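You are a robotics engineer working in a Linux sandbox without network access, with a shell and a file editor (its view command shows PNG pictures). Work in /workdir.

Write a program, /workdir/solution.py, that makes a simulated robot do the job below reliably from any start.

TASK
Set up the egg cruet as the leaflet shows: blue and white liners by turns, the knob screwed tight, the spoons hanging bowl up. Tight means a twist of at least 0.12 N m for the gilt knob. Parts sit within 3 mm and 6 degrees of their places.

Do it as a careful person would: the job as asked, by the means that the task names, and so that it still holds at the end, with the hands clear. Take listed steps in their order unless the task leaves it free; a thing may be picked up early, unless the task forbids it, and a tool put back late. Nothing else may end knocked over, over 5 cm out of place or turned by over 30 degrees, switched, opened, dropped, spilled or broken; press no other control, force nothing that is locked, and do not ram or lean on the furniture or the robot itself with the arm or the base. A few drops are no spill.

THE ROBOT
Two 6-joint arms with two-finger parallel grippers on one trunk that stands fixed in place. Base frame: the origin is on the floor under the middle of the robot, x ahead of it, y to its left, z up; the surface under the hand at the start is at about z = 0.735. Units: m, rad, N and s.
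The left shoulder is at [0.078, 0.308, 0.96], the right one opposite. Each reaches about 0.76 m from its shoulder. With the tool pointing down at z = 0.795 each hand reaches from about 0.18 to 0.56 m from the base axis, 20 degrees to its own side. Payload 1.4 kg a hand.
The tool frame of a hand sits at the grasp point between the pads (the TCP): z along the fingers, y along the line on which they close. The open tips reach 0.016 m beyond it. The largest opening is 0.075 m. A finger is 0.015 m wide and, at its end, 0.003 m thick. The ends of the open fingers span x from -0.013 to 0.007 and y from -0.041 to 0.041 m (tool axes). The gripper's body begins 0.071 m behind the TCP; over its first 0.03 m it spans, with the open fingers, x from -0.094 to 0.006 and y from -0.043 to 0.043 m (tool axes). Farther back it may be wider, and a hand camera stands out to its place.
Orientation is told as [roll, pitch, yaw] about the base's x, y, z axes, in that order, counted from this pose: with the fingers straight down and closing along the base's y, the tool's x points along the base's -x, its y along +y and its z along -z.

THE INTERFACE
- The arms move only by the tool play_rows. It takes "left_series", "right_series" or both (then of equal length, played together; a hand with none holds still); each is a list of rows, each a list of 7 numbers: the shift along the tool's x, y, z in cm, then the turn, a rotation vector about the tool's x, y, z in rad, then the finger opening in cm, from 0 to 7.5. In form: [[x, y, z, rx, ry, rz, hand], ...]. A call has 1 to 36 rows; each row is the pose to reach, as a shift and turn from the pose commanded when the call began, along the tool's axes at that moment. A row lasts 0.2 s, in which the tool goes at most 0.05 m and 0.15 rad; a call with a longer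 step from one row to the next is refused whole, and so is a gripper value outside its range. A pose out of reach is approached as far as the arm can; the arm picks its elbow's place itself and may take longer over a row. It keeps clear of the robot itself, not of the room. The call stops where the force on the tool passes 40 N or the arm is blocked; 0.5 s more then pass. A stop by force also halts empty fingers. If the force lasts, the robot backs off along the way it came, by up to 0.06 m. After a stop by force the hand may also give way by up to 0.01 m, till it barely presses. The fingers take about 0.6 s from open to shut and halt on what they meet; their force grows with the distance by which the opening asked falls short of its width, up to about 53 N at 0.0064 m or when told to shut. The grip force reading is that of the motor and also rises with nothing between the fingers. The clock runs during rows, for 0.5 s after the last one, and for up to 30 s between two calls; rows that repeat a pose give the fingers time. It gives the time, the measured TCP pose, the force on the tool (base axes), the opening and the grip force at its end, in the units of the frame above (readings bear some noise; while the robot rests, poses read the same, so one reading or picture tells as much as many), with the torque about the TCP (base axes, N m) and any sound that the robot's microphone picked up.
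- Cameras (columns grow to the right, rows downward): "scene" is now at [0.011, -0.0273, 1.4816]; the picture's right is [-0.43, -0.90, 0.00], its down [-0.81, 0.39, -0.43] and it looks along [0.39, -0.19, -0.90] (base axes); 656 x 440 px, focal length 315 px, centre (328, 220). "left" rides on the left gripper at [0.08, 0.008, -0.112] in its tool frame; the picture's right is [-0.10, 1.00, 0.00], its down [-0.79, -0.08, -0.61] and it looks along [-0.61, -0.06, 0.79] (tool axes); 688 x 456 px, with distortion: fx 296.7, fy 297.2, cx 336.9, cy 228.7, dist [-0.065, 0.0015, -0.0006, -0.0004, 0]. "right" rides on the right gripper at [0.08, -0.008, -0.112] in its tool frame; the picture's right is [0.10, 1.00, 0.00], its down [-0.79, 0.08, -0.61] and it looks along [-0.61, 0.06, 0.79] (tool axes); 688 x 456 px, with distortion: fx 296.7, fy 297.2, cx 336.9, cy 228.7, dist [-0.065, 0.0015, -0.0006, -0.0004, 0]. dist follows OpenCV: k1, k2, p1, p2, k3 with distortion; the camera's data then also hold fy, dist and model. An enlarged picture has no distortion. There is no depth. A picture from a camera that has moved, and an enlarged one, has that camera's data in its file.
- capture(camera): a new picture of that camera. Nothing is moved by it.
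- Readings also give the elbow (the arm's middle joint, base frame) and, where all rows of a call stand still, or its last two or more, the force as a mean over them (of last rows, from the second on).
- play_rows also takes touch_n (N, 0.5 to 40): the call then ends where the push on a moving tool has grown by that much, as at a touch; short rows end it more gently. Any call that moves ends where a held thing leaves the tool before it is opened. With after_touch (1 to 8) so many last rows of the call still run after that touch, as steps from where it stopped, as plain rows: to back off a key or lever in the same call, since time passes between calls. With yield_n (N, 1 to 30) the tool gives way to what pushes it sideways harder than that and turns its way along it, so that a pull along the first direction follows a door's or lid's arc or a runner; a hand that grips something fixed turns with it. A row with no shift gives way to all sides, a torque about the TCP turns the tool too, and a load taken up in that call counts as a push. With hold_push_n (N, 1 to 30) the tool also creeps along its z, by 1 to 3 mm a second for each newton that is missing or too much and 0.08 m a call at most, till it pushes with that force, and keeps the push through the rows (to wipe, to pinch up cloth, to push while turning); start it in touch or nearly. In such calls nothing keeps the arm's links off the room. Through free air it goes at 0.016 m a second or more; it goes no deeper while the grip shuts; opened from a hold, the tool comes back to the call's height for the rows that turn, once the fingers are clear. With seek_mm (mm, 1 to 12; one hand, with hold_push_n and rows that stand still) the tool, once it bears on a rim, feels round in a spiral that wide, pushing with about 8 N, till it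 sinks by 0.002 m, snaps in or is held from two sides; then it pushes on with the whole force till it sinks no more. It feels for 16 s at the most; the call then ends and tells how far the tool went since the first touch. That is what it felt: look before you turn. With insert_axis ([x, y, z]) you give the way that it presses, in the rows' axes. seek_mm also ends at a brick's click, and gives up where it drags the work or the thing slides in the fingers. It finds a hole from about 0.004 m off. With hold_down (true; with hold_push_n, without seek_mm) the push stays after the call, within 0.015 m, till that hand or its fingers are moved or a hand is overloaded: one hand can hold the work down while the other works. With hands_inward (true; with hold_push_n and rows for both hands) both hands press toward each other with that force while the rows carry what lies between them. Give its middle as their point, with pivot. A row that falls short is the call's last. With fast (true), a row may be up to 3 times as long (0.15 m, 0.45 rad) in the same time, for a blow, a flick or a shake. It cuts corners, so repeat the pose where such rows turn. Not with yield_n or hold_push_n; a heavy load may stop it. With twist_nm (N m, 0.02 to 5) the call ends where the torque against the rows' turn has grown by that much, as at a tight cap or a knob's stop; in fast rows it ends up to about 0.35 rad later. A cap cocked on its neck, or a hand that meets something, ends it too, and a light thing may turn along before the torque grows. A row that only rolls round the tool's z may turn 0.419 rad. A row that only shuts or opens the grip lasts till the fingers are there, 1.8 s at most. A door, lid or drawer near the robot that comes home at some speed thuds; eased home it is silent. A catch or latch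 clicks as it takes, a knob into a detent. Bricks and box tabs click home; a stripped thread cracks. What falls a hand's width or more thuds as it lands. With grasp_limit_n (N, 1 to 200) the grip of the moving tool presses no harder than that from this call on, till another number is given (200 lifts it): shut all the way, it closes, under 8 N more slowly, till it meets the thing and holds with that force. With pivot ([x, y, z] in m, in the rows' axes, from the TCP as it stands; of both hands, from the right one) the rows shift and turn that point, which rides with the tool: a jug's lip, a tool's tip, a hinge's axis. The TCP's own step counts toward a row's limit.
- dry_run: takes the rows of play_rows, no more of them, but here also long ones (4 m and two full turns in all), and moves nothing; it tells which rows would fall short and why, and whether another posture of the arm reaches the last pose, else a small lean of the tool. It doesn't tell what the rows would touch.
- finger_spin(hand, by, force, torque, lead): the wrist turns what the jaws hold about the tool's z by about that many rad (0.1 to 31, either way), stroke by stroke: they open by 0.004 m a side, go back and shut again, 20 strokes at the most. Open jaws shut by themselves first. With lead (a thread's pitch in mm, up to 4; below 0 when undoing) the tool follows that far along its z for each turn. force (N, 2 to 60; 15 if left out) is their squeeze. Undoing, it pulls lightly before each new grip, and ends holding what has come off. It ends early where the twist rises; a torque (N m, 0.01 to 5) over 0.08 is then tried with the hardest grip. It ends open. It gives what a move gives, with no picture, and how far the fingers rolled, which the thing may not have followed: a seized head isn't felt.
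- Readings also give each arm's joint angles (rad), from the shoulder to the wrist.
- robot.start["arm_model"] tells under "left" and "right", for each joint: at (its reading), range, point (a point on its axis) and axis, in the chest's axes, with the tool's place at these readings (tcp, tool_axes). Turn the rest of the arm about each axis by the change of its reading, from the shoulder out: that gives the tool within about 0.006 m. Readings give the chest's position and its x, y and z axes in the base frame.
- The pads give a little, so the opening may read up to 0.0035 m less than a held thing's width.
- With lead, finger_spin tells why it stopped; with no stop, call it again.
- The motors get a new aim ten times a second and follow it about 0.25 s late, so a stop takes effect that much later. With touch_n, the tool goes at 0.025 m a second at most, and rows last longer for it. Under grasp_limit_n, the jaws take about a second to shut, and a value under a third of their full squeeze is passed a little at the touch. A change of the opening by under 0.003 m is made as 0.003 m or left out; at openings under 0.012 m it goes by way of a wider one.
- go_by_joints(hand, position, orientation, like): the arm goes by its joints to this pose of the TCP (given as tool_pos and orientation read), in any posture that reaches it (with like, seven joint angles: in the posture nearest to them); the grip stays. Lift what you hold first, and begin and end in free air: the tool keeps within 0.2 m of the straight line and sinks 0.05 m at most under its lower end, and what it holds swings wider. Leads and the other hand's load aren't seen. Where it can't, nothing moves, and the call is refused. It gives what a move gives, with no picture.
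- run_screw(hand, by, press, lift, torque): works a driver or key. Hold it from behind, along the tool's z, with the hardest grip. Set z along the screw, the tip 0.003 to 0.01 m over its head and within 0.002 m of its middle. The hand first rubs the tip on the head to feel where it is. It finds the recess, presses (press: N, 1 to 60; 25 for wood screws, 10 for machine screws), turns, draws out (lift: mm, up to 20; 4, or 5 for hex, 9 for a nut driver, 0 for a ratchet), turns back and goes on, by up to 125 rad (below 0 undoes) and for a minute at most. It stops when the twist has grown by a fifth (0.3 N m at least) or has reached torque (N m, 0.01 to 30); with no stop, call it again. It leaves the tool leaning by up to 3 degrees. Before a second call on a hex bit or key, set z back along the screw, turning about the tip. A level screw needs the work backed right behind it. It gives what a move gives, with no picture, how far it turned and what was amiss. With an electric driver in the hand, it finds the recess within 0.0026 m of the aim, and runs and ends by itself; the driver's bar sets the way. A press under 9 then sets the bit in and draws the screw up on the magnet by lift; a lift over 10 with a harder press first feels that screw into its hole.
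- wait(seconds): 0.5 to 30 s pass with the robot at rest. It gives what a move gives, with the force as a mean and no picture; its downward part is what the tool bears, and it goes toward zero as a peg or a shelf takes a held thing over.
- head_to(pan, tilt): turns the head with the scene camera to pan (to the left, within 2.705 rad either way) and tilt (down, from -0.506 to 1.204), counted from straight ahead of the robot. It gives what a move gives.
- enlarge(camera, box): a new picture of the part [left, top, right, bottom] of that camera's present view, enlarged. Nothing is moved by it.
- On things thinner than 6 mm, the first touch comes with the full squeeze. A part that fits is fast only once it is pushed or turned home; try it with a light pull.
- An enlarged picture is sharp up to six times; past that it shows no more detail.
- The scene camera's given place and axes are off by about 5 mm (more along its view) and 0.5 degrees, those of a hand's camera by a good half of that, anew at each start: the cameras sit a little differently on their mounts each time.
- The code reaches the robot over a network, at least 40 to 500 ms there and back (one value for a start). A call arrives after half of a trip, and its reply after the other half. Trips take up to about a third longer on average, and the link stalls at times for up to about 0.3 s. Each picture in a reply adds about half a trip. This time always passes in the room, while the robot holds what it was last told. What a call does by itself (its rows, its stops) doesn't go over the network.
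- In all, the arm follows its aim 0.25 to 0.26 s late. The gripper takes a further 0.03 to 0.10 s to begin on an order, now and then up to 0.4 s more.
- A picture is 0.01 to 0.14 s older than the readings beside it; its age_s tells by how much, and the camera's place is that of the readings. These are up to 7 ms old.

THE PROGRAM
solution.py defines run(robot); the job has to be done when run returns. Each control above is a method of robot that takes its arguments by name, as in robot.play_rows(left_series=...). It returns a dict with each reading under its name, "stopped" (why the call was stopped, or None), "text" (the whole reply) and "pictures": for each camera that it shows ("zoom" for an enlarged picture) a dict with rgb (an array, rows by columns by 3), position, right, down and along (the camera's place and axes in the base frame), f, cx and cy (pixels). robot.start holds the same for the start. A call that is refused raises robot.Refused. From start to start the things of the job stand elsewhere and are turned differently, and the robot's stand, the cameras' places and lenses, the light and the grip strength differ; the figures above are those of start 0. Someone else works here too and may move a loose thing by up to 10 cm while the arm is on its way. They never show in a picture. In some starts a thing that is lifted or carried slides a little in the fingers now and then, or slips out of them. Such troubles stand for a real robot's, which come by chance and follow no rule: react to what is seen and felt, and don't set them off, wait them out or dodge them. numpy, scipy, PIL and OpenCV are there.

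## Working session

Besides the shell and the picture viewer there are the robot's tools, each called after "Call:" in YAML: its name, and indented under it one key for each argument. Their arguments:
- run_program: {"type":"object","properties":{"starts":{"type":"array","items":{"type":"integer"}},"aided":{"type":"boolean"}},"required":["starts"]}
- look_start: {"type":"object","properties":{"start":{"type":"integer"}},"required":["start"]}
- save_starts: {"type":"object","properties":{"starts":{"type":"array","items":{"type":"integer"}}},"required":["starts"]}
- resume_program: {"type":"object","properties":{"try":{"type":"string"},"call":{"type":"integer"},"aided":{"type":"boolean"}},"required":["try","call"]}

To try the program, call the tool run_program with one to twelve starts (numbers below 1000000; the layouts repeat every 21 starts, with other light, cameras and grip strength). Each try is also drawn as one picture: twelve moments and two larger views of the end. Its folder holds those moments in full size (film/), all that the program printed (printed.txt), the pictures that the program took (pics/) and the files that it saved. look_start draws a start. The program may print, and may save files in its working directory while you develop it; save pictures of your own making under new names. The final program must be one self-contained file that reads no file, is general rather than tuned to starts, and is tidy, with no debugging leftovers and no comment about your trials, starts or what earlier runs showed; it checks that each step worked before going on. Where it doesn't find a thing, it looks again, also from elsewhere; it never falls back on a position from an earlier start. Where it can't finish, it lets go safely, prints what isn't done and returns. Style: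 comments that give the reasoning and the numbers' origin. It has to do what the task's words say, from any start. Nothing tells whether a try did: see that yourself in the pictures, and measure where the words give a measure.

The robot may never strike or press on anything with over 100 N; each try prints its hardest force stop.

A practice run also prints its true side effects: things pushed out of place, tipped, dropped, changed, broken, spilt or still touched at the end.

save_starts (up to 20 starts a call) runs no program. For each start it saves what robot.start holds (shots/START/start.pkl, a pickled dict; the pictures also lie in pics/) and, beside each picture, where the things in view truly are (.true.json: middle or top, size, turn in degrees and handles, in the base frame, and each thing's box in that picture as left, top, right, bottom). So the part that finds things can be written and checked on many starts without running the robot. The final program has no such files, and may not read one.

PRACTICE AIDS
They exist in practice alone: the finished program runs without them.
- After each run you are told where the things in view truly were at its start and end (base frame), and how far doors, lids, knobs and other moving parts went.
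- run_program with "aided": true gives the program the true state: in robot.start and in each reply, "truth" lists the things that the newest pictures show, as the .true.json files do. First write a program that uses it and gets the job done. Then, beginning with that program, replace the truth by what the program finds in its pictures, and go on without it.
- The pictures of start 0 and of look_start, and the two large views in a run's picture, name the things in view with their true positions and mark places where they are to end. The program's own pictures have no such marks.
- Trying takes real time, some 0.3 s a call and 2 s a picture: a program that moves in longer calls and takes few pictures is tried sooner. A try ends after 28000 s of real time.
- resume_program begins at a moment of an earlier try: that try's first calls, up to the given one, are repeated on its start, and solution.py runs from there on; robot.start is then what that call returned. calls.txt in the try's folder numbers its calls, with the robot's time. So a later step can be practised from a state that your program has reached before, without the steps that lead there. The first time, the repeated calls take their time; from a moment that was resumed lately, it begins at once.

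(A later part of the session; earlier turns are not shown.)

```bash
cd /workdir && cat src/a_core.py src/b_shapes.py
```

```text
from collections import namedtuple
from functools import cache, cached_property

import cv2
import numpy as np
from scipy.optimize import least_squares, linear_sum_assignment
from scipy.spatial import ConvexHull
from scipy.spatial.transform import Rotation

MM = 1e-3
DEG = np.pi / 180
UP = np.array([0.0, 0.0, 1.0])
FINGERS_DOWN = np.diag([-1.0, 1.0, -1.0])  # the tool's axes at orientation [0, 0, 0]


class Trouble(Exception):
    """A step did not work out; the text says what was seen or felt."""


# ---------------------------------------------------------------- poses (4 x 4 matrices)

def pose(position=(0, 0, 0), rotation=np.eye(3)):
    T = np.eye(4)
    T[:3, :3], T[:3, 3] = rotation, position
    return T


def turn(rotvec):
    return Rotation.from_rotvec(np.array(rotvec, float)).as_matrix()


def rotvec(R):
    return Rotation.from_matrix(np.array(R)).as_rotvec()


def inv(T):
    return np.linalg.inv(T)


def carry(T, points):
    """The points of a frame, told in the frame that T is told in."""
    return np.asarray(points) @ T[:3, :3].T + T[:3, 3]


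def shifted(T, shift):
    return pose(T[:3, 3] + shift, T[:3, :3])


def nudged(T, change):
    """T after a shift change[:3] and a turn change[3:] about its own origin, in outer axes."""
    return pose(T[:3, 3] + change[:3], turn(change[3:]) @ T[:3, :3])


def difference(A, B):
    """The change by which nudged(B, change) is A."""
    return np.r_[A[:3, 3] - B[:3, 3], rotvec(A[:3, :3] @ B[:3, :3].T)]


def tilt_of(T):
    return float(np.arccos(np.clip(T[2, 2], -1, 1)))


def yaw_of(T):
    return float(np.arctan2(T[1, 0], T[0, 0]))


def wrap(angle, period=2 * np.pi):
    return (angle + period / 2) % period - period / 2


def leaning(yaw, pitch):
    """Tool axes that close level, face along yaw and point that way by pitch."""
    return turn(yaw * UP) @ turn([0, -pitch, 0]) @ FINGERS_DOWN


def polar(radius, angle, z=0.0):
    return np.stack(np.broadcast_arrays(radius * np.cos(angle), radius * np.sin(angle), z), -1)


def flat(vector):
    return np.linalg.norm(np.asarray(vector)[..., :2], axis=-1)


def spun(angles):
    """Poses turned about z by each of the angles."""
    T = np.tile(np.eye(4), (np.size(angles), 1, 1))
    T[:, :3, :3] = turn(np.outer(angles, UP))
    return T


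def angle_about(axis, u, v):
    """The turn about the axis that brings u into line with v."""
    return np.arctan2(np.cross(u, v) @ axis, np.sum(u * v, -1) - (u @ axis) * (v @ axis))


# ---------------------------------------------------------------- the arm's kinematics

class Chain:
    """One arm as robot.start["arm_model"] gives it; works on many postures at once. The joints are
    a swivel, three parallel hinges, a side hinge and a roll whose axis meets that of the last."""

    JOINTS = [0, 1, 3, 4, 5, 6]  # the third of the seven listed joints does not move

    def __init__(self, start, side, offsets=0.0, footing=np.eye(4)):
        model = start["arm_model"][side]
        chest = footing @ pose(start["chest position"], np.array(start["chest axes"]).T)
        self.zero = np.array(model["at"])[self.JOINTS] - offsets
        self.low, self.high = np.array(model["range"])[self.JOINTS].T
        self.points = carry(chest, np.array(model["point"])[self.JOINTS])
        axes = np.array(model["axis"])[self.JOINTS] @ chest[:3, :3].T
        self.axes = axes / np.linalg.norm(axes, axis=1, keepdims=True)
        self.tool = chest @ pose(model["tcp"], turn(rotvec(np.array(model["tool_axes"]).T)))

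    def forward(self, q):
        q = np.atleast_2d(q)
        T = np.tile(np.eye(4), (len(q), 1, 1))
        for axis, point, angle in zip(self.axes, self.points, (q - self.zero).T):
            joint = np.tile(np.eye(4), (len(q), 1, 1))
            joint[:, :3, :3] = turn(angle[:, None] * axis)
            joint[:, :3, 3] = point - joint[:, :3, :3] @ point
            T = T @ joint
        return T @ self.tool

    def inverse(self, goals):
        """The elbow-up posture for each goal, or the nearest one that the joints allow, and the
        reserve (m) to the end of reach or of a joint's range (below 0: the goal is missed)."""
        swivel, hinge, _, _, side, roll = self.axes
        base, shoulder, elbow, wrist, on_side, on_roll = self.points
        centre = on_roll + roll * ((on_side - on_roll) @ roll)
        motion = np.reshape(goals, (-1, 4, 4)) @ inv(self.tool)
        moved = motion[:, :3, :3] @ centre + motion[:, :3, 3]
        q0 = angle_about(swivel, np.cross(hinge, UP), moved - base)
        back = turn(-q0[:, None] * swivel)
        R, moved = back @ motion[:, :3, :3], (back @ (moved - base)[..., None])[..., 0] + base
        # Only the side hinge can take the roll axis out of the plane of the three hinges.
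        way = np.sign(np.cross(side, roll) @ hinge)
        q4 = way * (np.arcsin(np.clip(R @ roll @ hinge, -1, 1)) - np.arcsin(roll @ hinge))
        bent = turn(q4[:, None] * side)
        pitch = angle_about(hinge, bent @ roll, R @ roll)
        q5 = angle_about(roll, hinge @ R, hinge @ bent)
        span = moved - turn(pitch[:, None] * hinge) @ (centre - wrist) - shoulder
        upper, lower = (np.linalg.norm(np.cross(v, hinge)) for v in (elbow - shoulder, wrist - elbow))
        distance = np.linalg.norm(np.cross(span, hinge), axis=1)
        longest = upper + lower - 4 * MM  # the joints get too quick where the arm is straight
        cosine = (np.minimum(distance, longest) ** 2 - upper ** 2 - lower ** 2) / (2 * upper * lower)
        bend = np.arccos(np.clip(cosine, -1, 1)) - angle_about(hinge, elbow - shoulder, wrist - elbow)
        q1 = angle_about(hinge, elbow - shoulder + turn(bend[:, None] * hinge) @ (wrist - elbow), span)
        q = self.zero + np.c_[q0, q1, bend, pitch - q1 - bend, q4, q5]
        q = wrap(q - (self.low + self.high) / 2) + (self.low + self.high) / 2
        to_stop = np.minimum(q - self.low, self.high - q).min(1) - 0.02
        reserve = np.minimum(longest - distance, 0.15 * to_stop)  # 0.15 m: about the hand's length
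        return np.clip(q, self.low + 0.02, self.high - 0.02), reserve


# ---------------------------------------------------------------- solids that shapes are made of

PLAIN, GILT, DARK = range(3)  # an edge is any change of colour, the end of gilt or the end of black


def along(a, b, spacing):
    """The middles of equal stretches from a to b, none longer than spacing."""
    count = int(np.ceil(np.linalg.norm(b - a) / spacing))
    return a + (np.arange(count)[:, None] + 0.5) / count * (b - a)


class Lathe:
    """A turned solid. Its section is listed as (r, z) in mm, from the axis round the outside and
    back. Pictures show the circles of the corners `rims` and the sides of the faces `flanks`; of a
    gilt solid they show the whole silhouette instead."""

    CELL = 0.2 * MM

    def __init__(self, section, rims=(), flanks=(), tint=PLAIN):
        self.section, self.tint = np.array(section, float) * MM, tint
        run = np.diff(self.section, axis=0)
        self.normals = run[:, ::-1] * [1, -1] / np.linalg.norm(run, axis=1, keepdims=True)
        self.rims = range(1, len(run)) if tint == GILT else rims
        self.flanks = range(len(run)) if tint == GILT else flanks
        self.low, self.high = self.section[:, 1].min(), self.section[:, 1].max()
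        self.radius = self.section[:, 0].max()
        cells = np.round((self.section - [0, self.low]) / self.CELL).astype(np.int32)
        self.filled = cv2.fillPoly(np.zeros(cells.max(0)[::-1] + 2, np.uint8), [cells], 1)

    def surface(self, spacing):
        rings = np.vstack([along(a, b, spacing) for a, b in zip(self.section, self.section[1:])]
                          + [self.section])
        return np.vstack([polar(r, np.linspace(0, 2 * np.pi, int(7 * r / spacing) + 2), z)
                          for r, z in rings])

    def edges(self, eye, spacing):
        """Points on the edges seen from eye, the edges' directions and the outward normals."""
        bearing, found = np.arctan2(eye[1], eye[0]), [np.zeros((0, 9))]
        for i in self.rims:
            (r, z), faces = self.section[i], self.normals[[i - 1, i % len(self.normals)]]
            count = int(np.clip(2 * np.pi * r / spacing, 12, 160))
            angle = bearing + np.arange(count) * 2 * np.pi / count
            if self.tint == GILT:  # on the silhouette one face is turned to the eye, one away
                front = [np.sum(polar(a, angle, b) * (eye - polar(r, angle, z)), 1) > 0
                         for a, b in faces]
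                angle = angle[front[0] != front[1]]
            out = faces.sum(0) / np.linalg.norm(faces.sum(0))
            found.append(np.c_[polar(r, angle, z), polar(1, angle + np.pi / 2),
                               polar(out[0], angle, out[1])])
        for i in self.flanks:
            a, b = self.normals[i]
            r, z = along(*self.section[i:i + 2], spacing).T
            cosine = (a * r + b * (z - eye[2])) / (a * flat(eye) + 1e-12)  # where sight grazes
            r, z, cosine = (v[np.abs(cosine) < 0.97] for v in (r, z, cosine))
            for angle in (bearing + np.arccos(cosine), bearing - np.arccos(cosine)):
                found.append(np.c_[polar(r, angle, z), polar(-b, angle, a), polar(a, angle, b)])
        return np.split(np.vstack(found), 3, axis=1)

    def hides(self, points, eye):
        ray = eye - points
        with np.errstate(all="ignore"):  # the stretch of each ray inside the bounding cylinder
            ends = (np.array([[self.low], [self.high]]) - points[:, 2]) / ray[:, 2]
            middle = -np.sum(points[:, :2] * ray[:, :2], 1) / flat(ray) ** 2
            half = np.sqrt(middle ** 2 + (self.radius ** 2 - flat(points) ** 2) / flat(ray) ** 2)
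            first = np.maximum(np.maximum(ends.min(0), middle - half), 0)
            last = np.minimum(np.minimum(ends.max(0), middle + half), 1)
        hidden = first < last
        steps = np.linspace(first[hidden], last[hidden], 40, axis=1)[..., None]
        inside = points[hidden, None] + steps * ray[hidden, None]
        hidden[hidden] = self.filled[np.round((inside[..., 2] - self.low) / self.CELL).astype(int),
                                     np.round(flat(inside) / self.CELL).astype(int)].any(1)
        return hidden


class Block:
    """A convex solid round the given corners (mm). Pictures show the `lines`: (from, to, outward)."""

    def __init__(self, corners, lines=(), tint=PLAIN):
        self.corners, self.tint = np.array(corners, float) * MM, tint
        self.hull = ConvexHull(self.corners)
        self.lines = np.reshape(lines, (-1, 3, 3)) * [[MM], [MM], [1]]

    def surface(self, spacing):
        points = [self.corners]
        for a, b, c in self.corners[self.hull.simplices]:
            count = int(max(map(np.linalg.norm, (b - a, c - a, c - b))) / spacing) + 1
            i, j = np.tril_indices(count + 1)
            points.append(a + (np.outer(i, b - a) + np.outer(j, c - b)) / count)
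        return np.vstack(points)

    def edges(self, eye, spacing):
        found = [np.r_[point, b - a, out] for a, b, out in self.lines
                 for point in along(a, b, spacing)]
        return np.split(np.reshape(found, (-1, 9)), 3, axis=1)

    def hides(self, points, eye):
        normals, offsets = self.hull.equations[:, :3], self.hull.equations[:, 3]
        rise = (eye - points) @ normals.T + 1e-12
        crossing = -(points @ normals.T + offsets) / rise
        first = np.where(rise < 0, crossing, 0).max(1, initial=0)
        return first < np.where(rise > 0, crossing, 1).min(1, initial=1)


def box(xs, ys, zs):
    return [(x, y, z) for x in xs for y in ys for z in zs]


class Shape:
    """Solids, each with the (possibly stretching) transform that puts it in the shape's frame."""

    def __init__(self, name, pieces):
        self.name = name
        self.pieces = [p if isinstance(p, tuple) else (p, np.eye(4)) for p in pieces]

    @cached_property
    def cloud(self):
        return self.surface(1.5 * MM)

    @cached_property
    def middle(self):
        return self.cloud.mean(0)

    def surface(self, spacing):
        points = np.vstack([carry(T, solid.surface(spacing)) for solid, T in self.pieces])
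        return points[np.unique(np.round(points / (0.7 * spacing)), axis=0, return_index=True)[1]]

    def at(self, T):
        return [(solid, T @ place) for solid, place in self.pieces]


# ---------------------------------------------------------------- the things of the job
# All sizes are in mm, measured on pictures from several sides and rounded. Each thing's frame has
# its origin in the middle of its foot and z up its axis; the stand's origin is on top of its plate.

MAT, TABLE = -16 * MM, -24 * MM  # their heights, from the top of the plate
PEG_PLACES = [pose(polar(78 * MM, (30 + 60 * k) * DEG)) for k in range(6)]
HOLE_PLACES = [pose(polar(40 * MM, k * 60 * DEG), turn(k * 60 * DEG * UP)) for k in range(6)]

PLATE = Lathe([(0, -16), (110.5, -16), (110.5, -8), (104, 1.2), (101, 0), (0, 0)], rims=[3])
POST = Lathe([(0, 0), (20, 0), (19, 3), (7, 13), (10, 35), (7, 72), (13, 82), (13, 84), (7, 84),
              (7, 90), (3, 90), (3, 100), (0, 100)])
PEG = Lathe([(0, 2), (3.5, 2), (3.5, 10.5), (2.5, 12), (0, 12)], tint=GILT)
PEG.rims = [2, 3]  # its foot merges with its mirror image in the plate
STAND = Shape("stand", [PLATE, POST] + [(PEG, place) for place in PEG_PLACES])

CUP = Shape("cup", [Lathe(
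    [(0, 0), (18.35, 0), (18.35, 1.7), (10.5, 6), (7.5, 12), (7.5, 16.5), (13, 19), (18, 23),
     (21.4, 28), (21.4, 40.5), (22.65, 41.5), (22.65, 42.8), (19.3, 42.8), (19, 28), (0, 20)],
    rims=[2, 11, 12], flanks=[8])])
LINER = Lathe([(0, 0), (16.6, 0), (17.9, 22), (20.8, 27), (20.8, 35), (17.7, 35), (15, 4), (0, 3)],
              rims=[1, 4, 5], flanks=[1])
BLUE_LINER, WHITE_LINER = Shape("blue liner", [LINER]), Shape("white liner", [LINER])

DISC = Lathe([(0, 0), (50, 0), (50, 5), (14, 5), (14, 19), (7, 19), (7, 10), (0, 10)], rims=[2, 4])
HOLE = Lathe([(0, 4), (3.3, 4), (3.3, 5), (0, 5)], rims=[2])
RING = Shape("ring", [DISC] + [(HOLE, place) for place in HOLE_PLACES])

KNOB = Shape("knob", [Lathe([(0, 0), (7.5, 0), (7.5, 13.7), (13.5, 20), (13.5, 33), (10.5, 37.4),
                             (0, 41.2)], tint=GILT)])

HANDLE = Lathe([(0, 0), (2.4, 1), (2.4, 73), (6, 73), (6, 75), (2.4, 78.5), (0, 80)],
               rims=[4], flanks=[1])
BOWL = Lathe([(11 * np.sin(a), -15.7 * np.cos(a)) for a in np.linspace(0, np.pi, 17)], tint=GILT)
SPOON = Shape("spoon", [HANDLE, (BOWL, pose([0, 0, 95.2 * MM], np.diag([0.25, 1, 1])))])


def border(corners):
    """The sides of a flat face as lines of a Block."""
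    corners = np.array(corners, float)
    return [(a, b, a + b - 2 * corners.mean(0)) for a, b in zip(corners, np.roll(corners, 1, 0))]


SLOT_PLACES = [pose([0, (k - 2.5) * 50 * MM, 0]) for k in range(6)]
RACK = Shape("rack", [Block(
    box((-14, 14), (-139, 139), (0, 46)),
    border([(-14, -139, 46), (-14, 139, 46), (14, 139, 46), (14, -139, 46)])
    + [((-14, -139, 0), (-14, 139, 0), (-1, 0, 0))])]
    + [(HOLE, shifted(place, 41 * MM * UP)) for place in SLOT_PLACES])
FULL_RACK = Shape("rack", RACK.pieces + [piece for slot in SLOT_PLACES for piece in SPOON.at(slot)])
KIT = {CUP: 6, BLUE_LINER: 3, WHITE_LINER: 3, RING: 1, KNOB: 1, SPOON: 6}
LEAFLET = Shape("leaflet", [(Block(
    box((0, 3), (-214, 214), (0, 303)),
    border([(0, -214, 0), (0, 214, 0), (0, 214, 303), (0, -214, 303)])),
    pose(rotation=turn([0, 40 * DEG, 0])))])


# ---------------------------------------------------------------- the hand, in its tool frame

def finger(way):
    """One finger (way: 1 or -1 along y) with the jaws shut; its lines are the outline that the
    hand's camera sees round the tip."""
    corners = [(x, way * y, z) for z, back, thick in ((16, -5, 3), (0, -17, 5), (-12, -26, 7))
               for x in (back, 7) for y in (0, thick)]
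    lines = [((3.6, 0, 14.9), (-5.5, 0, 14.4), (0, -1, 0)), ((-5.5, 0, 14.4), (-24.7, 0, -10), (0, -1, 0)),
             ((5, 0.3, 16.7), (5, 2.3, 16.7), (0, 0, 1)), ((7, 2.4, 13), (7, 6.2, -8), (0, 1, 0))]
    root = [(x, way * y, z) for z, back, thick in ((-12, -26, 7), (-58, -82, 30))
            for x in (back, 6) for y in (0, thick)]
    return Block(corners), Block(root), Block(box((0, 1), (0, 1), (-90, -91)), np.array(lines) * [1, way, 1], DARK)


FINGERS = {way: finger(way) for way in (1, -1)}
PALM = [Block(box((-94, 6), (-52, 52), (-100, -60))),
        (Lathe([(0, -260), (42, -260), (42, -190), (31, -170), (31, -100), (0, -100)]),
         pose([-44 * MM, 0, 0])),  # the gripper's motor and the wrist, round the roll axis
        Block(box((-15, 70), (-18, 18), (-138, -112))),  # the camera's bracket
        Block(box((62, 114), (-30, 30), (-146, -100)))]  # the camera, on either hand


@cache
def hand_shape(millimetres):
    """The hand with its jaws open by so many mm."""
    return Shape("hand", PALM + [(block, pose([0, way * millimetres * MM / 2, 0]))
                                 for way in FINGERS for block in FINGERS[way][:2]])


def finger_lines(opening):
    return Shape("fingers", [(FINGERS[way][2], pose([0, way * opening / 2, 0])) for way in FINGERS])


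# The robot's own deck and the foot of an arm, in the base frame.
DECK = Shape("deck", [Block(box((-100, 165), (-420, 420), (850, 860)))]
             + [(Lathe([(0, 860), (48, 860), (48, 1000), (0, 1000)]), pose([0.06, y, 0])) for y in (0.3, -0.3)])
```

```bash
cd /workdir && cat src/c_vision.py src/d_survey.py
```

```text
# ---------------------------------------------------------------- finding shapes in pictures

def camera_of(picture):
    axes = np.c_[picture["right"], picture["down"], picture["along"]]
    return pose(picture["position"], turn(rotvec(axes)))


class View:
    """A picture without distortion and the pose of its camera (x right, y down, z along)."""

    BINS = 16  # directions of an edge that the coarse search tells apart

    def __init__(self, picture, camera):
        self.camera, self.f = camera, picture["f"]
        self.centre = np.array([picture["cx"], picture["cy"]]) - 0.5
        self.size = np.array(picture["rgb"].shape[1::-1])
        rgb = cv2.GaussianBlur(picture["rgb"].astype(np.float32), (0, 0), 0.8)
        r, g, b = cv2.split(rgb)
        gilt = (np.minimum(r, g) - b - 0.3 * np.abs(r - g)) / (r + g + b + 45)  # wood is redder
        self.layers = np.dstack([rgb, gilt])
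        self.maps = {}

    def pixels(self, points):
        seen = carry(inv(self.camera), points)
        return self.centre + self.f * seen[..., :2] / np.maximum(seen[..., 2:], 0.01)

    def pixels_per_metre(self, point):
        return self.f / max(carry(inv(self.camera), point)[2], 0.01)

    def on_level(self, pixels, z):
        """Where the pixels' rays meet the level z."""
        slopes = (np.atleast_2d(pixels) - self.centre) / self.f
        rays = np.c_[slopes, np.ones(len(slopes))] @ self.camera[:3, :3].T
        return self.camera[:3, 3] + rays * (z - self.camera[2, 3]) / rays[:, 2:]

    def colours(self, pixels):
        return cv2.remap(self.layers, np.float32(pixels), None, cv2.INTER_LINEAR,
                         borderMode=cv2.BORDER_REPLICATE)

    @staticmethod
    def strength(change, brightness, tint):
        """How clear an edge is, from the layers' change over two pixels outward. The factors
        make a faint but sure edge of either kind come out near 0.1."""
        if tint == GILT:
            return -2.5 * change[..., 3]
        size = np.sqrt(np.einsum("...i,...i", change[..., :3], change[..., :3]) / 3)
        if tint == DARK:
            size = size * (change[..., :3].max(-1) > 0)
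        return size / (brightness + 20)

    def edge_map(self, tint, slack):
        """For each direction and pixel: is there such an edge within `slack` pixels? Speckle and
        glitter have edges everywhere, so half of the neighbourhood's mean is taken off."""
        if (tint, slack) not in self.maps:
            dx, dy = (cv2.Sobel(self.layers, -1, *order, scale=0.25) for order in ((1, 0), (0, 1)))
            brightness = cv2.blur(self.layers[..., 1], (9, 9))
            count = self.BINS // 2 if tint == PLAIN else self.BINS
            raw = [self.strength(np.float32(np.cos(a)) * dx + np.float32(np.sin(a)) * dy,
                                 brightness, tint)
                   for a in np.arange(count) * 2 * np.pi / self.BINS]
            maps = []
            for k, across in enumerate(raw):
                clear = np.maximum(across - np.abs(raw[(k + self.BINS // 4) % count]), 0)
                clear = cv2.dilate(clear / (clear + 0.1), np.ones((2 * slack + 1,) * 2))
                maps.append(clear - 0.5 * cv2.blur(clear, (8 * slack + 9,) * 2))
            self.maps[tint, slack] = np.array(maps)
        return self.maps[tint, slack]

    def nearest_edges(self, pixels, normals, tints, reach):
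        """Searches `reach` pixels either way along each normal. Gives the distance to the best
        edge there, near ones being preferred, and its strength."""
        step = max(0.5, reach / 16)
        offsets = np.arange(-np.ceil(reach / step) - 1, np.ceil(reach / step) + 2) * step
        line, wide = pixels[:, None] + offsets[:, None] * normals[:, None], max(1, step)
        outer, inner = (self.colours(line + s * wide * normals[:, None]) for s in (1, -1))
        brightness = outer[..., :3].mean((1, 2))[:, None]
        edge = np.zeros(line.shape[:2])
        for tint in np.unique(tints):
            rows = tints == tint
            edge[rows] = self.strength((outer - inner)[rows], brightness[rows], tint)
        before, here, after = edge[:, :-2], edge[:, 1:-1], edge[:, 2:]
        peaks = np.where((here > before) & (here >= after), np.maximum(here, 0), 0)
        best = np.argmax(peaks / (peaks + 0.2) * np.exp(-0.7 * (offsets[1:-1] / reach) ** 2), 1)
        before, here, after, peaks = (v[np.arange(len(best)), best]
                                      for v in (before, here, after, peaks))
        between = 0.5 * (before - after) / np.minimum(before - 2 * here + after, -1e-9)
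        return offsets[1:-1][best] + step * np.clip(between, -0.5, 0.5), peaks

    def outline(self, shape, T, others=(), spacing=2.0 * MM):
        """The shape's edge points that are in sight (in its own frame), their outward normals in
        the picture, and their tints. `others` are (solid, pose) pairs that may hide them."""
        eye, found = self.camera[:3, 3], []
        for solid, place in shape.at(T):
            points, runs, outs = solid.edges(carry(inv(place), eye), spacing)
            outs = outs @ inv(place)[:3, :3]
            found.append(np.c_[carry(place, points), runs @ place[:3, :3].T,
                               outs / np.linalg.norm(outs, axis=1, keepdims=True),
                               np.full(len(points), solid.tint)])
        found = np.vstack(found)
        pixels = self.pixels(found[:, :3])
        found = found[np.all((pixels > 3) & (pixels < self.size - 4), axis=1)]
        for solid, place in shape.at(T) + list(others):
            back = inv(place)  # rays start a little off the surface, or it would hide itself
            found = found[~solid.hides(carry(back, found[:, :3] + 0.7 * MM * found[:, 6:9]),
                                       carry(back, eye))]
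        points, runs, outs, tints = np.split(found, [3, 6, 9], axis=1)
        pixels = self.pixels(points)
        normals = (self.pixels(points + 1e-4 * runs) - pixels)[:, ::-1] * [1, -1]
        normals /= np.linalg.norm(normals, axis=1, keepdims=True) + 1e-12
        normals[np.sum(normals * (self.pixels(points + 1e-4 * outs) - pixels), 1) < 0] *= -1
        return carry(inv(T), points), normals, tints[:, 0].astype(int)

    def scan(self, shape, T, shifts, stride, others=()):
        """A coarse score for the shape at T moved by each of the shifts, which lie stride apart."""
        points, normals, tints = self.outline(shape, T, others, spacing=4 * MM)
        if len(points) < 8:
            return np.zeros(len(shifts))
        chosen = np.unique(np.linspace(0, len(points) - 1, 120).astype(int))
        points, normals, tints = points[chosen], normals[chosen], tints[chosen]
        seen = (np.float32(carry(inv(self.camera) @ T, points)).T[:, None]
                + np.float32(shifts @ self.camera[:3, :3]).T[..., None])
        column, row = (np.clip(seen[i] / seen[2] * np.float32(self.f) + np.float32(self.centre[i])
                               + 0.5, 0, self.size[i] - 1).astype(np.int32) for i in (0, 1))
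        bins = np.round(np.arctan2(*normals.T[::-1]) * self.BINS / (2 * np.pi)).astype(int)
        slack = 2 ** int(np.log2(max(0.6 * stride * self.pixels_per_metre(T[:3, 3]), 1)))
        total = 0
        for tint in np.unique(tints):
            maps, own = self.edge_map(tint, slack), tints == tint
            total = total + maps[bins[own] % len(maps), row[:, own], column[:, own]].sum(1)
        return total / len(points)


Match = namedtuple("Match", "pose score doubt")  # score: 0 to 1; doubt: the pose's covariance


def doubt(shift, tilt, axes=np.eye(3)):
    """The covariance of a pose from its spreads along and about the given axes."""
    both = np.kron(np.eye(2), axes)
    return both @ np.diag(np.r_[np.broadcast_to(shift, 3), np.broadcast_to(tilt, 3)] ** 2) @ both.T


def fit(sights, shape, T, reach, expected, spread):
    """Moves the shape from T till its edges lie on those in the pictures. `sights` are pairs of a
    view and the solids that may hide the shape in it. The search starts `reach` (m) wide and
    narrows; what the pictures leave open is settled by the expected pose and its covariance."""
    prior, rounds = inv(spread), max(0, int(np.ceil(np.log(reach / (0.4 * MM)) / np.log(1.5))))
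    for round_, reach in enumerate(reach / 1.5 ** np.minimum(np.arange(rounds + 2), rounds)):
        if round_ % 3 == 0:
            outlines = [view.outline(shape, T, others) for view, others in sights]
        slopes, gaps, weights, widths, scores = [], [], [], [], []
        for (view, _), (points, normals, tints) in zip(sights, outlines):
            if len(points) < 8:
                continue
            points = carry(T, points)
            pixels, seen = view.pixels(points), carry(inv(view.camera), points)
            width = max(1.5, reach * view.f / seen[:, 2].mean())
            gap, strength = view.nearest_edges(pixels, normals, tints, width)
            push = np.c_[normals, -np.sum(normals * seen[:, :2], 1) / seen[:, 2]]
            push = (push * view.f / seen[:, 2:]) @ view.camera[:3, :3].T
            slopes.append(np.c_[push, np.cross(points - T[:3, 3], push)])
            gaps.append(gap)
            weights.append(strength ** 2 / (strength ** 2 + 0.06 ** 2))
            widths.append(np.full(len(gap), 0.4 * width))
            scores.append(weights[-1] * (np.abs(gap) < 0.7 * width))
        if not slopes:
            return Match(T, 0.0, spread)
        slope, gap, weight, width = map(np.concatenate, (slopes, gaps, weights, widths))
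        change, off = np.zeros(6), difference(expected, T)
        for _ in range(3):  # neighbouring points err alike, so each counts as a quarter only
            trust = 0.25 * weight / (width ** 2 + (gap - slope @ change) ** 2)
            normal = slope.T @ (slope * trust[:, None]) + prior
            change = np.linalg.solve(normal, slope.T @ (trust * gap) + prior @ off)
        T = nudged(T, change)
    scores = np.concatenate(scores)  # a handful of points may match anything
    return Match(T, float(scores.sum() / max(len(scores), 30)), inv(normal))


def peaks_of(places, scores, count, apart):
    """The indices of the best scores whose places are at least `apart` from each other."""
    chosen, scores = [], np.array(scores, float)
    while len(chosen) < count and scores.max() > 0:
        chosen.append(int(np.argmax(scores)))
        scores[np.linalg.norm(places - places[chosen[-1]], axis=1) < apart] = 0
    return chosen


def lattice(stride, *half_widths):
    axes = [np.arange(-int(half / stride), int(half / stride) + 1) * stride for half in half_widths]
    return np.stack(np.meshgrid(*axes), -1).reshape(-1, len(axes))


def locate(view, shape, guesses, window, spread, others=(), tries=3):
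    """The best match of the shape near any of the guessed poses; window holds the half widths of
    the search along x, y and z."""
    stride = max(1.5 * MM, max(window) / 20)
    shifts = lattice(stride, *window)
    scores = np.array([view.scan(shape, T, shifts, stride, others) for T in guesses])
    best = Match(guesses[0], 0.0, spread)
    starts = [(row[k], shifted(T, shifts[k])) for T, row in zip(guesses, scores)
              for k in peaks_of(shifts, row, tries, 2.5 * stride)]
    for _, T in sorted(starts, key=lambda start: -start[0])[:tries]:
        best = max(best, fit([(view, others)], shape, T, 1.5 * stride, T, spread),
                   key=lambda match: match.score)
    return best


def mosaic(pictures):
    """Joins enlargements of one view. Their borders fade into each other and so make no edges."""
    f = min(p["f"] for p in pictures)
    corners = np.array([(np.array([[0, 0], p["rgb"].shape[1::-1]]) - [p["cx"], p["cy"]]) * f / p["f"]
                        for p in pictures])
    centre = -corners[:, 0].min(0)
    size = tuple(np.ceil(corners[:, 1].max(0) + centre).astype(int))
    total = 0
    for p, (corner, _) in zip(pictures, corners):
        rows, columns = (np.minimum(np.arange(n), np.arange(n)[::-1]) + 1e-2 for n in p["rgb"].shape[:2])
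        weight = np.float32(np.outer(rows, columns))[..., None]
        scale = f / p["f"]
        place = np.c_[scale * np.eye(2), corner + centre + 0.5 * scale - 0.5]
        total = total + cv2.warpAffine(np.dstack([p["rgb"] * weight, weight]), place, size)
    return dict(pictures[0], rgb=total[..., :3] / (total[..., 3:] + 1e-9), f=f,
                cx=centre[0], cy=centre[1])


# ---------------------------------------------------------------- what stands where

class Thing:
    def __init__(self, shape, T, seated=False):
        self.shape, self.pose, self.seated = shape, T, seated
        self.score = 0.0  # how well it first matched in the view of the whole table

    @property
    def middle(self):
        return carry(self.pose, self.shape.middle)


def solids(things, *without):
    return [piece for thing in things if thing not in without
            for piece in thing.shape.at(thing.pose)]


def resting(shape, tilt, heading, yaw=0.0):
    """The shape on the level z = 0 with its middle over the origin, its top tipped to heading."""
    R = turn(polar(tilt, heading + np.pi / 2)) @ turn(yaw * UP)
    cloud = shape.cloud @ R.T
    return pose(-np.r_[cloud[:, :2].mean(0), cloud[:, 2].min()], R)


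def ways_to_rest(shape, fallen):
    """Poses to search for: upright or leaning (one side of the foot on the 8 mm step of the mat),
    or else fallen over."""
    headings = np.arange(16) * np.pi / 8
    if shape is RING:
        yaws = np.arange(6) * 10 * DEG
        return [resting(shape, np.pi if fallen else 0, 0, yaw) for yaw in yaws]
    if shape is SPOON:
        return [resting(shape, np.pi / 2, a, a) for a in np.arange(48) * np.pi / 24 if fallen]
    lying = [resting(shape, np.pi / 2, a) for a in headings]
    if shape is KNOB:  # it hardly stands by itself
        return [] if fallen else [resting(shape, 0, 0)] + lying
    if fallen:
        return lying + [resting(shape, np.pi, 0)]
    return [resting(shape, 0, 0)] + [resting(shape, 16 * DEG, a) for a in headings[::4]]


def has_colour(view, shape, T):
    """Edges alone cannot tell the two kinds of liner apart, nor a thing from a stray pattern."""
    r, g, b, gilt = view.colours(view.pixels(carry(T, shape.cloud[::7]))[None])[0].T
    blue = np.median((b - (r + g) / 2) / (r + g + b + 45))
    if shape in (KNOB, SPOON):
        return np.percentile(gilt, 80) > 0.1
    return blue > 0.13 if shape is BLUE_LINER else blue < 0.1


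def likely_places(view, shape, fallen, count, middle, others):
    """Up to `count` places round `middle` where the shape may be, best first. The table is cut into
    fields, since a thing shows other edges when it is seen from another side."""
    stride, half = 4 * MM, TABLE_HALF / [2, 4]
    shifts = lattice(stride, *(half + stride), 0)
    places, scores = [], []
    for field in half * [(i, j) for i in (-1, 1) for j in (-3, -1, 1, 3)]:
        for T in ways_to_rest(shape, fallen):
            T = shifted(T, middle + np.r_[field, 0])
            row = view.scan(shape, T, shifts, stride)
            for k in peaks_of(shifts, row, 6, 0.02):
                if has_colour(view, shape, shifted(T, shifts[k])):
                    places.append(carry(T, shape.middle) + shifts[k])
                    scores.append(row[k])
    if not places:
        return []
    places, scores = np.array(places), np.array(scores)
    for solid, T in others:  # what a known thing covers in the picture is explained by that thing
        scores[solid.hides(carry(inv(T), places), carry(inv(T), view.camera[:3, 3]))] *= 0.5
    return [np.r_[places[k][:2], middle[2]] for k in peaks_of(places, scores, count, 0.02)]


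TABLE_HALF = np.array([0.3, 0.5])  # the kit's spread round the stand, and 10 cm for what is moved
ON_TABLE = doubt([0.01, 0.01, 0.004], 0.15)  # 4 mm: it stands on the mat or beside it
SURE = 0.5  # the least score of a true match


class Scene:
    """What the head's camera sees while both arms are out of its way. The world's frame is the
    base frame, set right by the few mm and tenths of a degree that make the stand level."""

    def __init__(self, robot):
        self.robot, self.correction = robot, np.eye(4)
        self.things = [Thing(DECK, np.eye(4))]
        self.stand = self.rack = None

    def face(self, pan):
        self.robot.head_to(pan=pan, tilt=1.05)  # from the deck's edge to beyond the arms' reach
        self.lens = self.robot.capture(camera="scene")["pictures"]["scene"]
        return self.view(self.lens)

    def view(self, picture):
        return View(picture, camera_of(picture) @ self.correction)

    def enlarged(self, points):
        seen = carry(inv(camera_of(self.lens) @ self.correction), points)
        return enlargement(self.robot, "scene", self.lens, seen[:, :2] / seen[:, 2:])

    def close_view(self, middle, half=0.06):
        return self.view(self.enlarged(middle + lattice(half, half, half, 0)))

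    @property
    def floor(self):
        return self.stand.pose[2, 3] + MAT

    @property
    def table_middle(self):
        return np.r_[self.stand.pose[:2, 3] + [0.05, 0], self.floor - 3 * MM]

    def table_view(self):
        corners = np.array(box((-1, 1), (-0.4, 0.4), (0,))) * np.r_[TABLE_HALF, 0]
        return self.view(mosaic([self.enlarged(self.table_middle + corners + [0, y * TABLE_HALF[1], 0])
                                 for y in (-0.62, 0, 0.62)]))

    def find_fixtures(self):
        """The stand, the leaflet and the rack with its spoons."""
        for pan in (0.0, 0.35, -0.35):
            view = self.face(pan)
            guesses = pose([0.42, 0, 0.735 - TABLE]) @ spun(np.arange(-30, 30, 6) * DEG)
            loose = doubt(0.02, [0.02, 0.02, 0.1])
            rough = locate(view, STAND, guesses, (0.2, 0.36, 0), loose, tries=5).pose
            stand = locate(self.close_view(rough[:3, 3], 0.12), STAND,
                           rough @ spun(np.arange(-30, 30, 4) * DEG), (0.012, 0.012, 0), loose)
            if stand.score > 0.7:
                break
        else:
            raise Trouble("the stand is nowhere to be seen")
        level = pose(stand.pose[:3, 3], turn(wrap(yaw_of(stand.pose), 60 * DEG) * UP))
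        askew = pose(stand.pose[:3, 3], turn(yaw_of(stand.pose) * UP)) @ inv(stand.pose)
        self.correction = inv(view.camera) @ askew @ view.camera
        self.stand = Thing(STAND, level)
        leaflet = locate(self.view(self.lens), LEAFLET,
                         pose(level[:3, 3] + [0.35, 0, TABLE]) @ spun(np.arange(-24, 25, 3) * DEG),
                         (0.12, 0.3, 0), doubt([0.02, 0.02, 0.003], [0.01, 0.05, 0.1]))
        self.things += [self.stand] + [Thing(LEAFLET, leaflet.pose)] * (leaflet.score > SURE)
        upright = doubt([0.02, 0.02, 0.001], [0.003, 0.003, 0.1])
        rack = locate(self.table_view(), FULL_RACK,
                      pose(level[:3, 3] + [0.08, 0, MAT]) @ spun(np.arange(-15, 16, 2.5) * DEG),
                      (0.16, 0.36, 0), upright, tries=5)
        if rack.score < SURE:
            raise Trouble("the rack with the spoons is nowhere to be seen")
        self.rack = Thing(RACK, rack.pose)
        self.things += [self.rack] + [Thing(SPOON, rack.pose @ slot) for slot in SLOT_PLACES]

    def loose(self, *shapes):
        return [thing for thing in self.things if thing.shape in shapes and not thing.seated]

    def missing(self):
        counts = {shape: count - sum(thing.shape is shape for thing in self.things)
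                  for shape, count in KIT.items()}
        return {shape: count for shape, count in counts.items() if count > 0}

    def survey(self):
        """Checks that each loose part is still where it was, and searches for those that aren't."""
        view = self.table_view()
        for thing in self.loose(*KIT):
            score = fit([(view, solids(self.things, thing))], thing.shape, thing.pose, 1.0 * MM,
                        thing.pose, doubt(1.5 * MM, 0.03)).score
            if score < max(0.7 * thing.score, 0.3):
                self.things.remove(thing)
            thing.score = thing.score or score
        for fallen in (False, True):
            self.search(view, fallen)

    def search(self, view, fallen):
        """Takes a close look at each likely place, and keeps the best matches that don't overlap."""
        found, close_views, others = [], [], solids(self.things)
        for shape, count in self.missing().items():
            for place in likely_places(view, shape, fallen, count + 3, self.table_middle, others):
                guesses = [shifted(T, place) for T in ways_to_rest(shape, fallen)]
                rough = locate(view, shape, guesses, (0.008, 0.008, 0), ON_TABLE, others)
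                if rough.score < 0.35 or not self.is_free(Thing(shape, rough.pose)):
                    continue
                near = [v for at, v in close_views if flat(at - place) < 0.02]
                if not near:
                    close_views.append((place, self.close_view(place + 0.015 * UP)))
                    near = [close_views[-1][1]]
                match = locate(near[0], shape, guesses, (0.008, 0.008, 0), ON_TABLE, others, tries=4)
                if match.score > SURE and has_colour(near[0], shape, match.pose):
                    found.append((match.score, Thing(shape, match.pose)))
        for _, thing in sorted(found, key=lambda pair: -pair[0]):
            if thing.shape in self.missing() and self.is_free(thing):
                self.things.append(thing)

    def is_free(self, thing):
        """Two things can't be in one place: is the middle of this one clear of the others?"""
        return not any(np.linalg.norm(carry(other.pose, other.shape.cloud[::9]) - thing.middle,
                                      axis=1).min() < 0.016 for other in self.things)
```

```bash
cd /workdir && cat src/e_arm.py src/f_plan.py
```

```text
# ---------------------------------------------------------------- keeping clear

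class Terrain:
    """The heights of all things over a grid. Each counts as solid down to the table, so that
    whatever is clear of it at one height is clear all the way up."""

    CELL, LAYERS = 2 * MM, 14
    CORNER, SIZE = np.array([-0.2, -0.9]), (650, 900)

    def __init__(self, things, floor):
        self.floor = floor
        heights = np.zeros(self.SIZE, np.float32)
        for thing in things:
            points = carry(thing.pose, thing.shape.cloud)
            np.maximum.at(heights.ravel(), self.cells(points), np.float32(points[:, 2]))
        layers = []
        for k in range(self.LAYERS):  # crosses and squares by turns widen it evenly all round
            form = cv2.MORPH_CROSS if k % 2 else cv2.MORPH_RECT
            heights = cv2.dilate(heights, cv2.getStructuringElement(form, (3, 3))) + self.CELL
            layers.append(heights.ravel())
        self.layers = np.stack(layers, 1)

    def cells(self, points):
        index = ((points[..., :2] - self.CORNER) / self.CELL).astype(int)
        return np.ravel_multi_index((index[..., 0], index[..., 1]), self.SIZE, mode="clip")

    def room(self, poses, cloud):
        """For each pose of the cloud, its least distance from the things (up to 28 mm) and from the
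        floor. What lies at or beyond the TCP is meant to come near the floor."""
        points = cloud @ poses[:, :3, :3].transpose(0, 2, 1) + poses[:, None, :3, 3]
        free = (points[..., 2:] > self.layers[self.cells(points)]).all(1).sum(1) * self.CELL
        above = points[..., 2] - self.floor + np.where(cloud[:, 2] > -0.012, 0.012, 0)
        return np.minimum(free, above.min(1))


@cache
def hand_cloud(millimetres):
    """Points on the hand, closer together on the fingers, which pass nearest to things."""
    coarse, fine = (hand_shape(millimetres).surface(spacing) for spacing in (0.016, 0.006))
    return np.vstack([coarse, fine[fine[:, 2] > -0.035]])


def crowding(room):
    """The cost of passing this near to a thing: the hand's place is sure to a few mm only."""
    return np.exp(-room / (5 * MM))


# ---------------------------------------------------------------- one arm with its hand and camera

class Arm:
    """Moves one hand in the world's frame. The joints' readings are off by constant angles, and the
    camera sits a little askew; both are worked out from sightings of known points."""

    # Expected errors: six joints, the arm's footing (shift and tilt), the camera (shift and turn).
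    ERRORS = np.r_[[0.04] * 6, [8 * MM] * 3, [0.005] * 3, [3 * MM] * 3, [0.005] * 3]

    def __init__(self, robot, side):
        self.robot, self.side, start = robot, side, robot.start
        self.model = self.chain = Chain(start, side)
        self.lens = start["pictures"][side]
        self.read(start)
        self.aim, self.opening = self.q, self.width
        self.told_mount = self.mount = inv(self.model.forward(self.q)[0]) @ camera_of(self.lens)
        self.errors, self.sightings, self.seen_tcp = np.zeros(len(self.ERRORS)), [], None

    def read(self, reply):
        axes = Rotation.from_euler("xyz", reply[self.side + "_orientation"]).as_matrix()
        self.q = self.model.inverse(pose(reply[self.side + "_tool_pos"], axes @ FINGERS_DOWN))[0][0]
        self.width, self.reply = reply[self.side + "_grip_width"], reply

    @property
    def tool(self):
        return self.chain.forward(self.q)[0]

    @property
    def aimed(self):
        return self.chain.forward(self.aim)[0]

    @property
    def solids(self):
        return hand_shape(round(self.width / MM)).at(self.tool)

    # ------------------------------------------------------------ seeing and calibrating

    def look(self, points, margin=0.01):
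        """An enlargement of the hand camera's picture round the points."""
        seen = carry(inv(self.tool @ self.mount), points)
        slopes, spare = seen[:, :2] / seen[:, 2:], margin / seen[:, 2:]
        slopes = np.clip(np.vstack([slopes - spare, slopes + spare]), -1.2, 1.2)
        slopes *= 1 + self.lens["dist"][0] * np.sum(slopes ** 2, 1, keepdims=True)
        picture = enlargement(self.robot, self.side, self.lens, slopes)
        self.q = self.model.inverse(camera_of(picture) @ inv(self.told_mount))[0][0]
        return View(picture, self.tool @ self.mount)

    def with_errors(self, errors):
        centre = pose(self.model.points[0])
        footing = centre @ nudged(np.eye(4), errors[6:12]) @ inv(centre)
        return Chain(self.robot.start, self.side, errors[:6], footing), nudged(self.told_mount, errors[12:])

    def calibrate(self, seen=(), true=(), spread=1.0 * MM):
        """Learns that the points which the camera now places at `seen` really lie at `true`."""
        for a, b in zip(seen, true):
            self.sightings.append((self.q, carry(inv(self.tool @ self.mount), a), b, spread))
        q, seen, true, spread = map(np.array, zip(*self.sightings))

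        def misses(scaled):
            chain, mount = self.with_errors(scaled * self.ERRORS)
            cameras = chain.forward(q) @ mount
            miss = (cameras[:, :3, :3] @ seen[..., None])[..., 0] + cameras[:, :3, 3] - true
            tcp = [] if self.seen_tcp is None else carry(mount, self.seen_tcp) / (0.1 * MM)
            return np.r_[(miss / spread[:, None]).ravel(), tcp, scaled]

        self.errors = self.ERRORS * least_squares(misses, self.errors / self.ERRORS, loss="soft_l1",
                                                  f_scale=2, max_nfev=30).x
        self.chain, self.mount = self.with_errors(self.errors)

    # ------------------------------------------------------------ moving

    def play(self, postures, step, **options):
        """Plays a path of postures in rows of at most `step` (m), gently at both ends. Rows count
        from the pose last commanded, which is kept as self.aim. Gives the reason of a stop."""
        path = self.model.forward(np.vstack([self.aim, postures]))
        moves = np.array([difference(b, a) for a, b in zip(path, path[1:])])
        lengths = np.r_[0, np.cumsum(np.maximum(np.linalg.norm(moves[:, :3], axis=1) / step,
                                                np.linalg.norm(moves[:, 3:], axis=1) / 0.11) + 1e-9)]
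        count = int(np.ceil(lengths[-1]))
        marks = np.r_[0.35, np.arange(1, count), count - 0.35, count] * lengths[-1] / count
        rows = np.transpose([np.interp(marks, lengths, joint)
                             for joint in np.vstack([self.aim, postures]).T])
        for part in np.array_split(rows, -(-len(rows) // 36)):
            series = [[float(v) for v in (*T[:3, 3] * 100, *rotvec(T[:3, :3]), self.opening * 100)]
                      for T in inv(self.model.forward(self.aim)[0]) @ self.model.forward(part)]
            self.read(self.robot.play_rows(**{self.side + "_series": series}, **options))
            self.aim = self.q if self.reply["stopped"] else part[-1]
            if self.reply["stopped"]:
                break
        return self.reply["stopped"]

    def line(self, start, goal):
        """Postures along the straight way from one pose to another, as far as they are in reach."""
        change = difference(goal, start)
        count = int(max(np.linalg.norm(change[:3]) / 0.01, np.linalg.norm(change[3:]) / 0.08)) + 1
        return self.chain.inverse([nudged(start, change * (k + 1) / count) for k in range(count)])[0]

    def glide(self, goal, step=0.012, **options):
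        return self.play(self.line(self.aimed, goal), step, **options)

    def sink(self, goal, step=0.008, **options):
        """Goes down to the goal from a pose that was itself reached going down. The joints' friction
        leaves the hand about as far off its aim each time, so the aim is counted from the hand."""
        self.aim = self.q
        return self.glide(goal, step, **options)

    def jaws(self, opening, **options):
        self.opening = float(np.clip(opening, 0, 0.075))
        row = [0.0] * 6 + [self.opening * 100]
        self.read(self.robot.play_rows(**{self.side + "_series": [row]}, **options))

    def travel(self, goal, terrain, load=np.zeros((0, 3))):
        """Goes up, across by the joints, and down to the goal, as high as the things in between
        call for. `load` are the points of what the hand holds."""
        cloud = np.vstack([hand_cloud(round(max(self.width, self.opening) / MM)), load])
        start, rises, best = self.aimed, (0.0, 0.025, 0.055, 0.09, 0.13, 0.18), (np.inf, 0, None)
        ups, downs = ([self.line(T, shifted(T, rise * UP)) for rise in rises] for T in (start, goal))
        up_rooms, down_rooms = ([terrain.room(self.chain.forward(q), cloud) for q in lines]
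                                for lines in (ups, downs))
        for i, j in sorted(np.ndindex(len(rises), len(rises)), key=sum):
            cost = 3 * (rises[i] + rises[j])
            if j > 0 and cost < best[0]:
                across = np.linspace(ups[i][-1], downs[j][-1], 30)
                rooms = terrain.room(self.chain.forward(across), cloud)
                cost += 5 * crowding(rooms).mean() + 5 * crowding(rooms.min())
                least = min(rooms.min(), up_rooms[i][-1], down_rooms[j][-1])
                path = np.vstack([ups[i], across, downs[j][::-1], self.chain.inverse(goal)[0]])
                best = min(best, (cost, least, path), key=lambda option: option[0])
        if best[1] <= 0:
            raise Trouble(f"the {self.side} hand has no clear way")
        stop = self.play(best[2], 0.03)
        if stop:
            raise Trouble(f"the {self.side} hand was stopped on its way ({stop})")


def enlargement(robot, camera, lens, slopes):
    """The camera's picture enlarged round the given directions, but not past its sharpness."""
    size = np.array(lens["rgb"].shape[1::-1])
    pixels = np.clip(slopes * lens["f"] + [lens["cx"], lens["cy"]], 0, size)
    half = size / 2 * np.clip(np.max(np.ptp(pixels, axis=0) / size), 1 / 6, 1)
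    middle = np.clip((pixels.min(0) + pixels.max(0)) / 2, half, size - half)
    corners = [int(round(v)) for v in (*(middle - half), *(middle + half))]
    return robot.enlarge(camera=camera, box=corners)["pictures"]["zoom"]


# ---------------------------------------------------------------- choosing hand and grip

PAD = np.array([-1, 0, 10]) * MM  # the middle of the pads' last 12 mm, in the tool frame
TIP_CORNERS = np.array([[-5, 0, 16], [7, 0, 16]]) * MM
JAW_PLAY = 14 * MM  # the jaws come down this much wider than the thing

# width: between the pads; height: of PAD on the axis; lowest: the tips stay above it; lift: to come
# free of its place; entry: how far it slides onto its seat; squeeze (N); alike: turns that look alike
Handling = namedtuple("Handling", "width height lowest lift entry squeeze alike")
LINER_HANDLING = Handling(41.6 * MM, 31 * MM, 25.5 * MM, 0.0, 23 * MM, 20, 24)
HANDLING = {
    CUP: Handling(45.3 * MM, 36 * MM, 0.0, 0.0, 12 * MM, 25, 24),
    BLUE_LINER: LINER_HANDLING,
    WHITE_LINER: LINER_HANDLING,
    RING: Handling(28 * MM, 13 * MM, 8 * MM, 0.0, 16 * MM, 40, 6),
    KNOB: Handling(27 * MM, 27 * MM, 0.0, 0.0, 0.0, 30, 24),
    SPOON: Handling(22 * MM, 95 * MM, 0.0, 46 * MM, 73 * MM, 15, 1),
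}

Plan = namedtuple("Plan", "cost arm thing grip goal")  # grip: the tool's pose in the thing's frame


def grip_at(shape, pitch):
    """The tool's pose on an upright thing, closing along its y and pitched about that line."""
    handling, R = HANDLING[shape], leaning(0, pitch)
    below = -((TIP_CORNERS - PAD) @ R[2]).min()
    return pose(max(handling.height, handling.lowest + below) * UP - R @ PAD, R)


def pose_costs(arm, tools, rise, terrain, cloud):
    """How good each tool pose is to come down to from `rise` above: inf if it can't be done."""
    raised = tools.copy()
    raised[:, 2, 3] += rise
    (q, low), (_, high) = arm.chain.inverse(tools), arm.chain.inverse(raised)
    reserve, askew = np.minimum(low, high), np.abs(tools[:, 2, 1])
    fine = (reserve > 3 * MM) & (askew < 0.3) & (tools[:, 2, 2] < -0.5)
    costs = np.full(len(tools), np.inf)
    if fine.any():
        room = terrain.room(tools[fine], cloud)
        costs[fine] = np.where(room > 3 * MM, 3 * crowding(room), np.inf)
    return (costs + np.exp(-np.maximum(reserve, 0) / (8 * MM)) + 3 * askew ** 2
            + 0.4 * (1 + tools[:, 2, 2]) + 0.02 * q[:, 5] ** 2 + 0.05 * (q[:, 4] - np.pi / 2) ** 2)


def plan_move(arm, thing, goals, pitches, here, there, entry, penalties=0.0):
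    """The best grip with which the arm can both take the thing and set it down at one of the goal
    poses, or None. `here` and `there` are the terrains to keep clear of at the two ends."""
    handling = HANDLING[thing.shape]
    cloud = hand_cloud(round((handling.width + JAW_PLAY) / MM))
    steps = np.arange(0, 24, 12 if thing.shape is SPOON else 1)  # a spoon is taken by its edges
    level = 0.0 if thing.shape is SPOON else -np.arctan2(thing.pose[2, 1], thing.pose[2, 0])
    turns = spun(steps * 15 * DEG - level)
    grips = (turns[None] @ np.array([grip_at(thing.shape, p) for p in pitches])[:, None]).reshape(-1, 4, 4)
    taking = pose_costs(arm, thing.pose @ grips, max(handling.lift + 0.015, 0.035), here, cloud)
    kinds = {}  # of the grips that come to the same at the goal, only the best is followed up
    for k in np.argsort(-taking):
        if np.isfinite(taking[k]):
            kinds[k // len(steps), steps[k % len(steps)] % (24 // handling.alike)] = k
    if not kinds:
        return None
    chosen = list(kinds.values())
    tools = (goals[None] @ grips[chosen][:, None]).reshape(-1, 4, 4)
    costs = pose_costs(arm, tools, entry + 0.015, there, cloud).reshape(len(chosen), -1)
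    costs += taking[chosen][:, None] + penalties
    i, j = np.unravel_index(np.argmin(costs), costs.shape)
    return Plan(costs[i, j], arm, thing, grips[chosen[i]], goals[j]) if np.isfinite(costs[i, j]) else None
```

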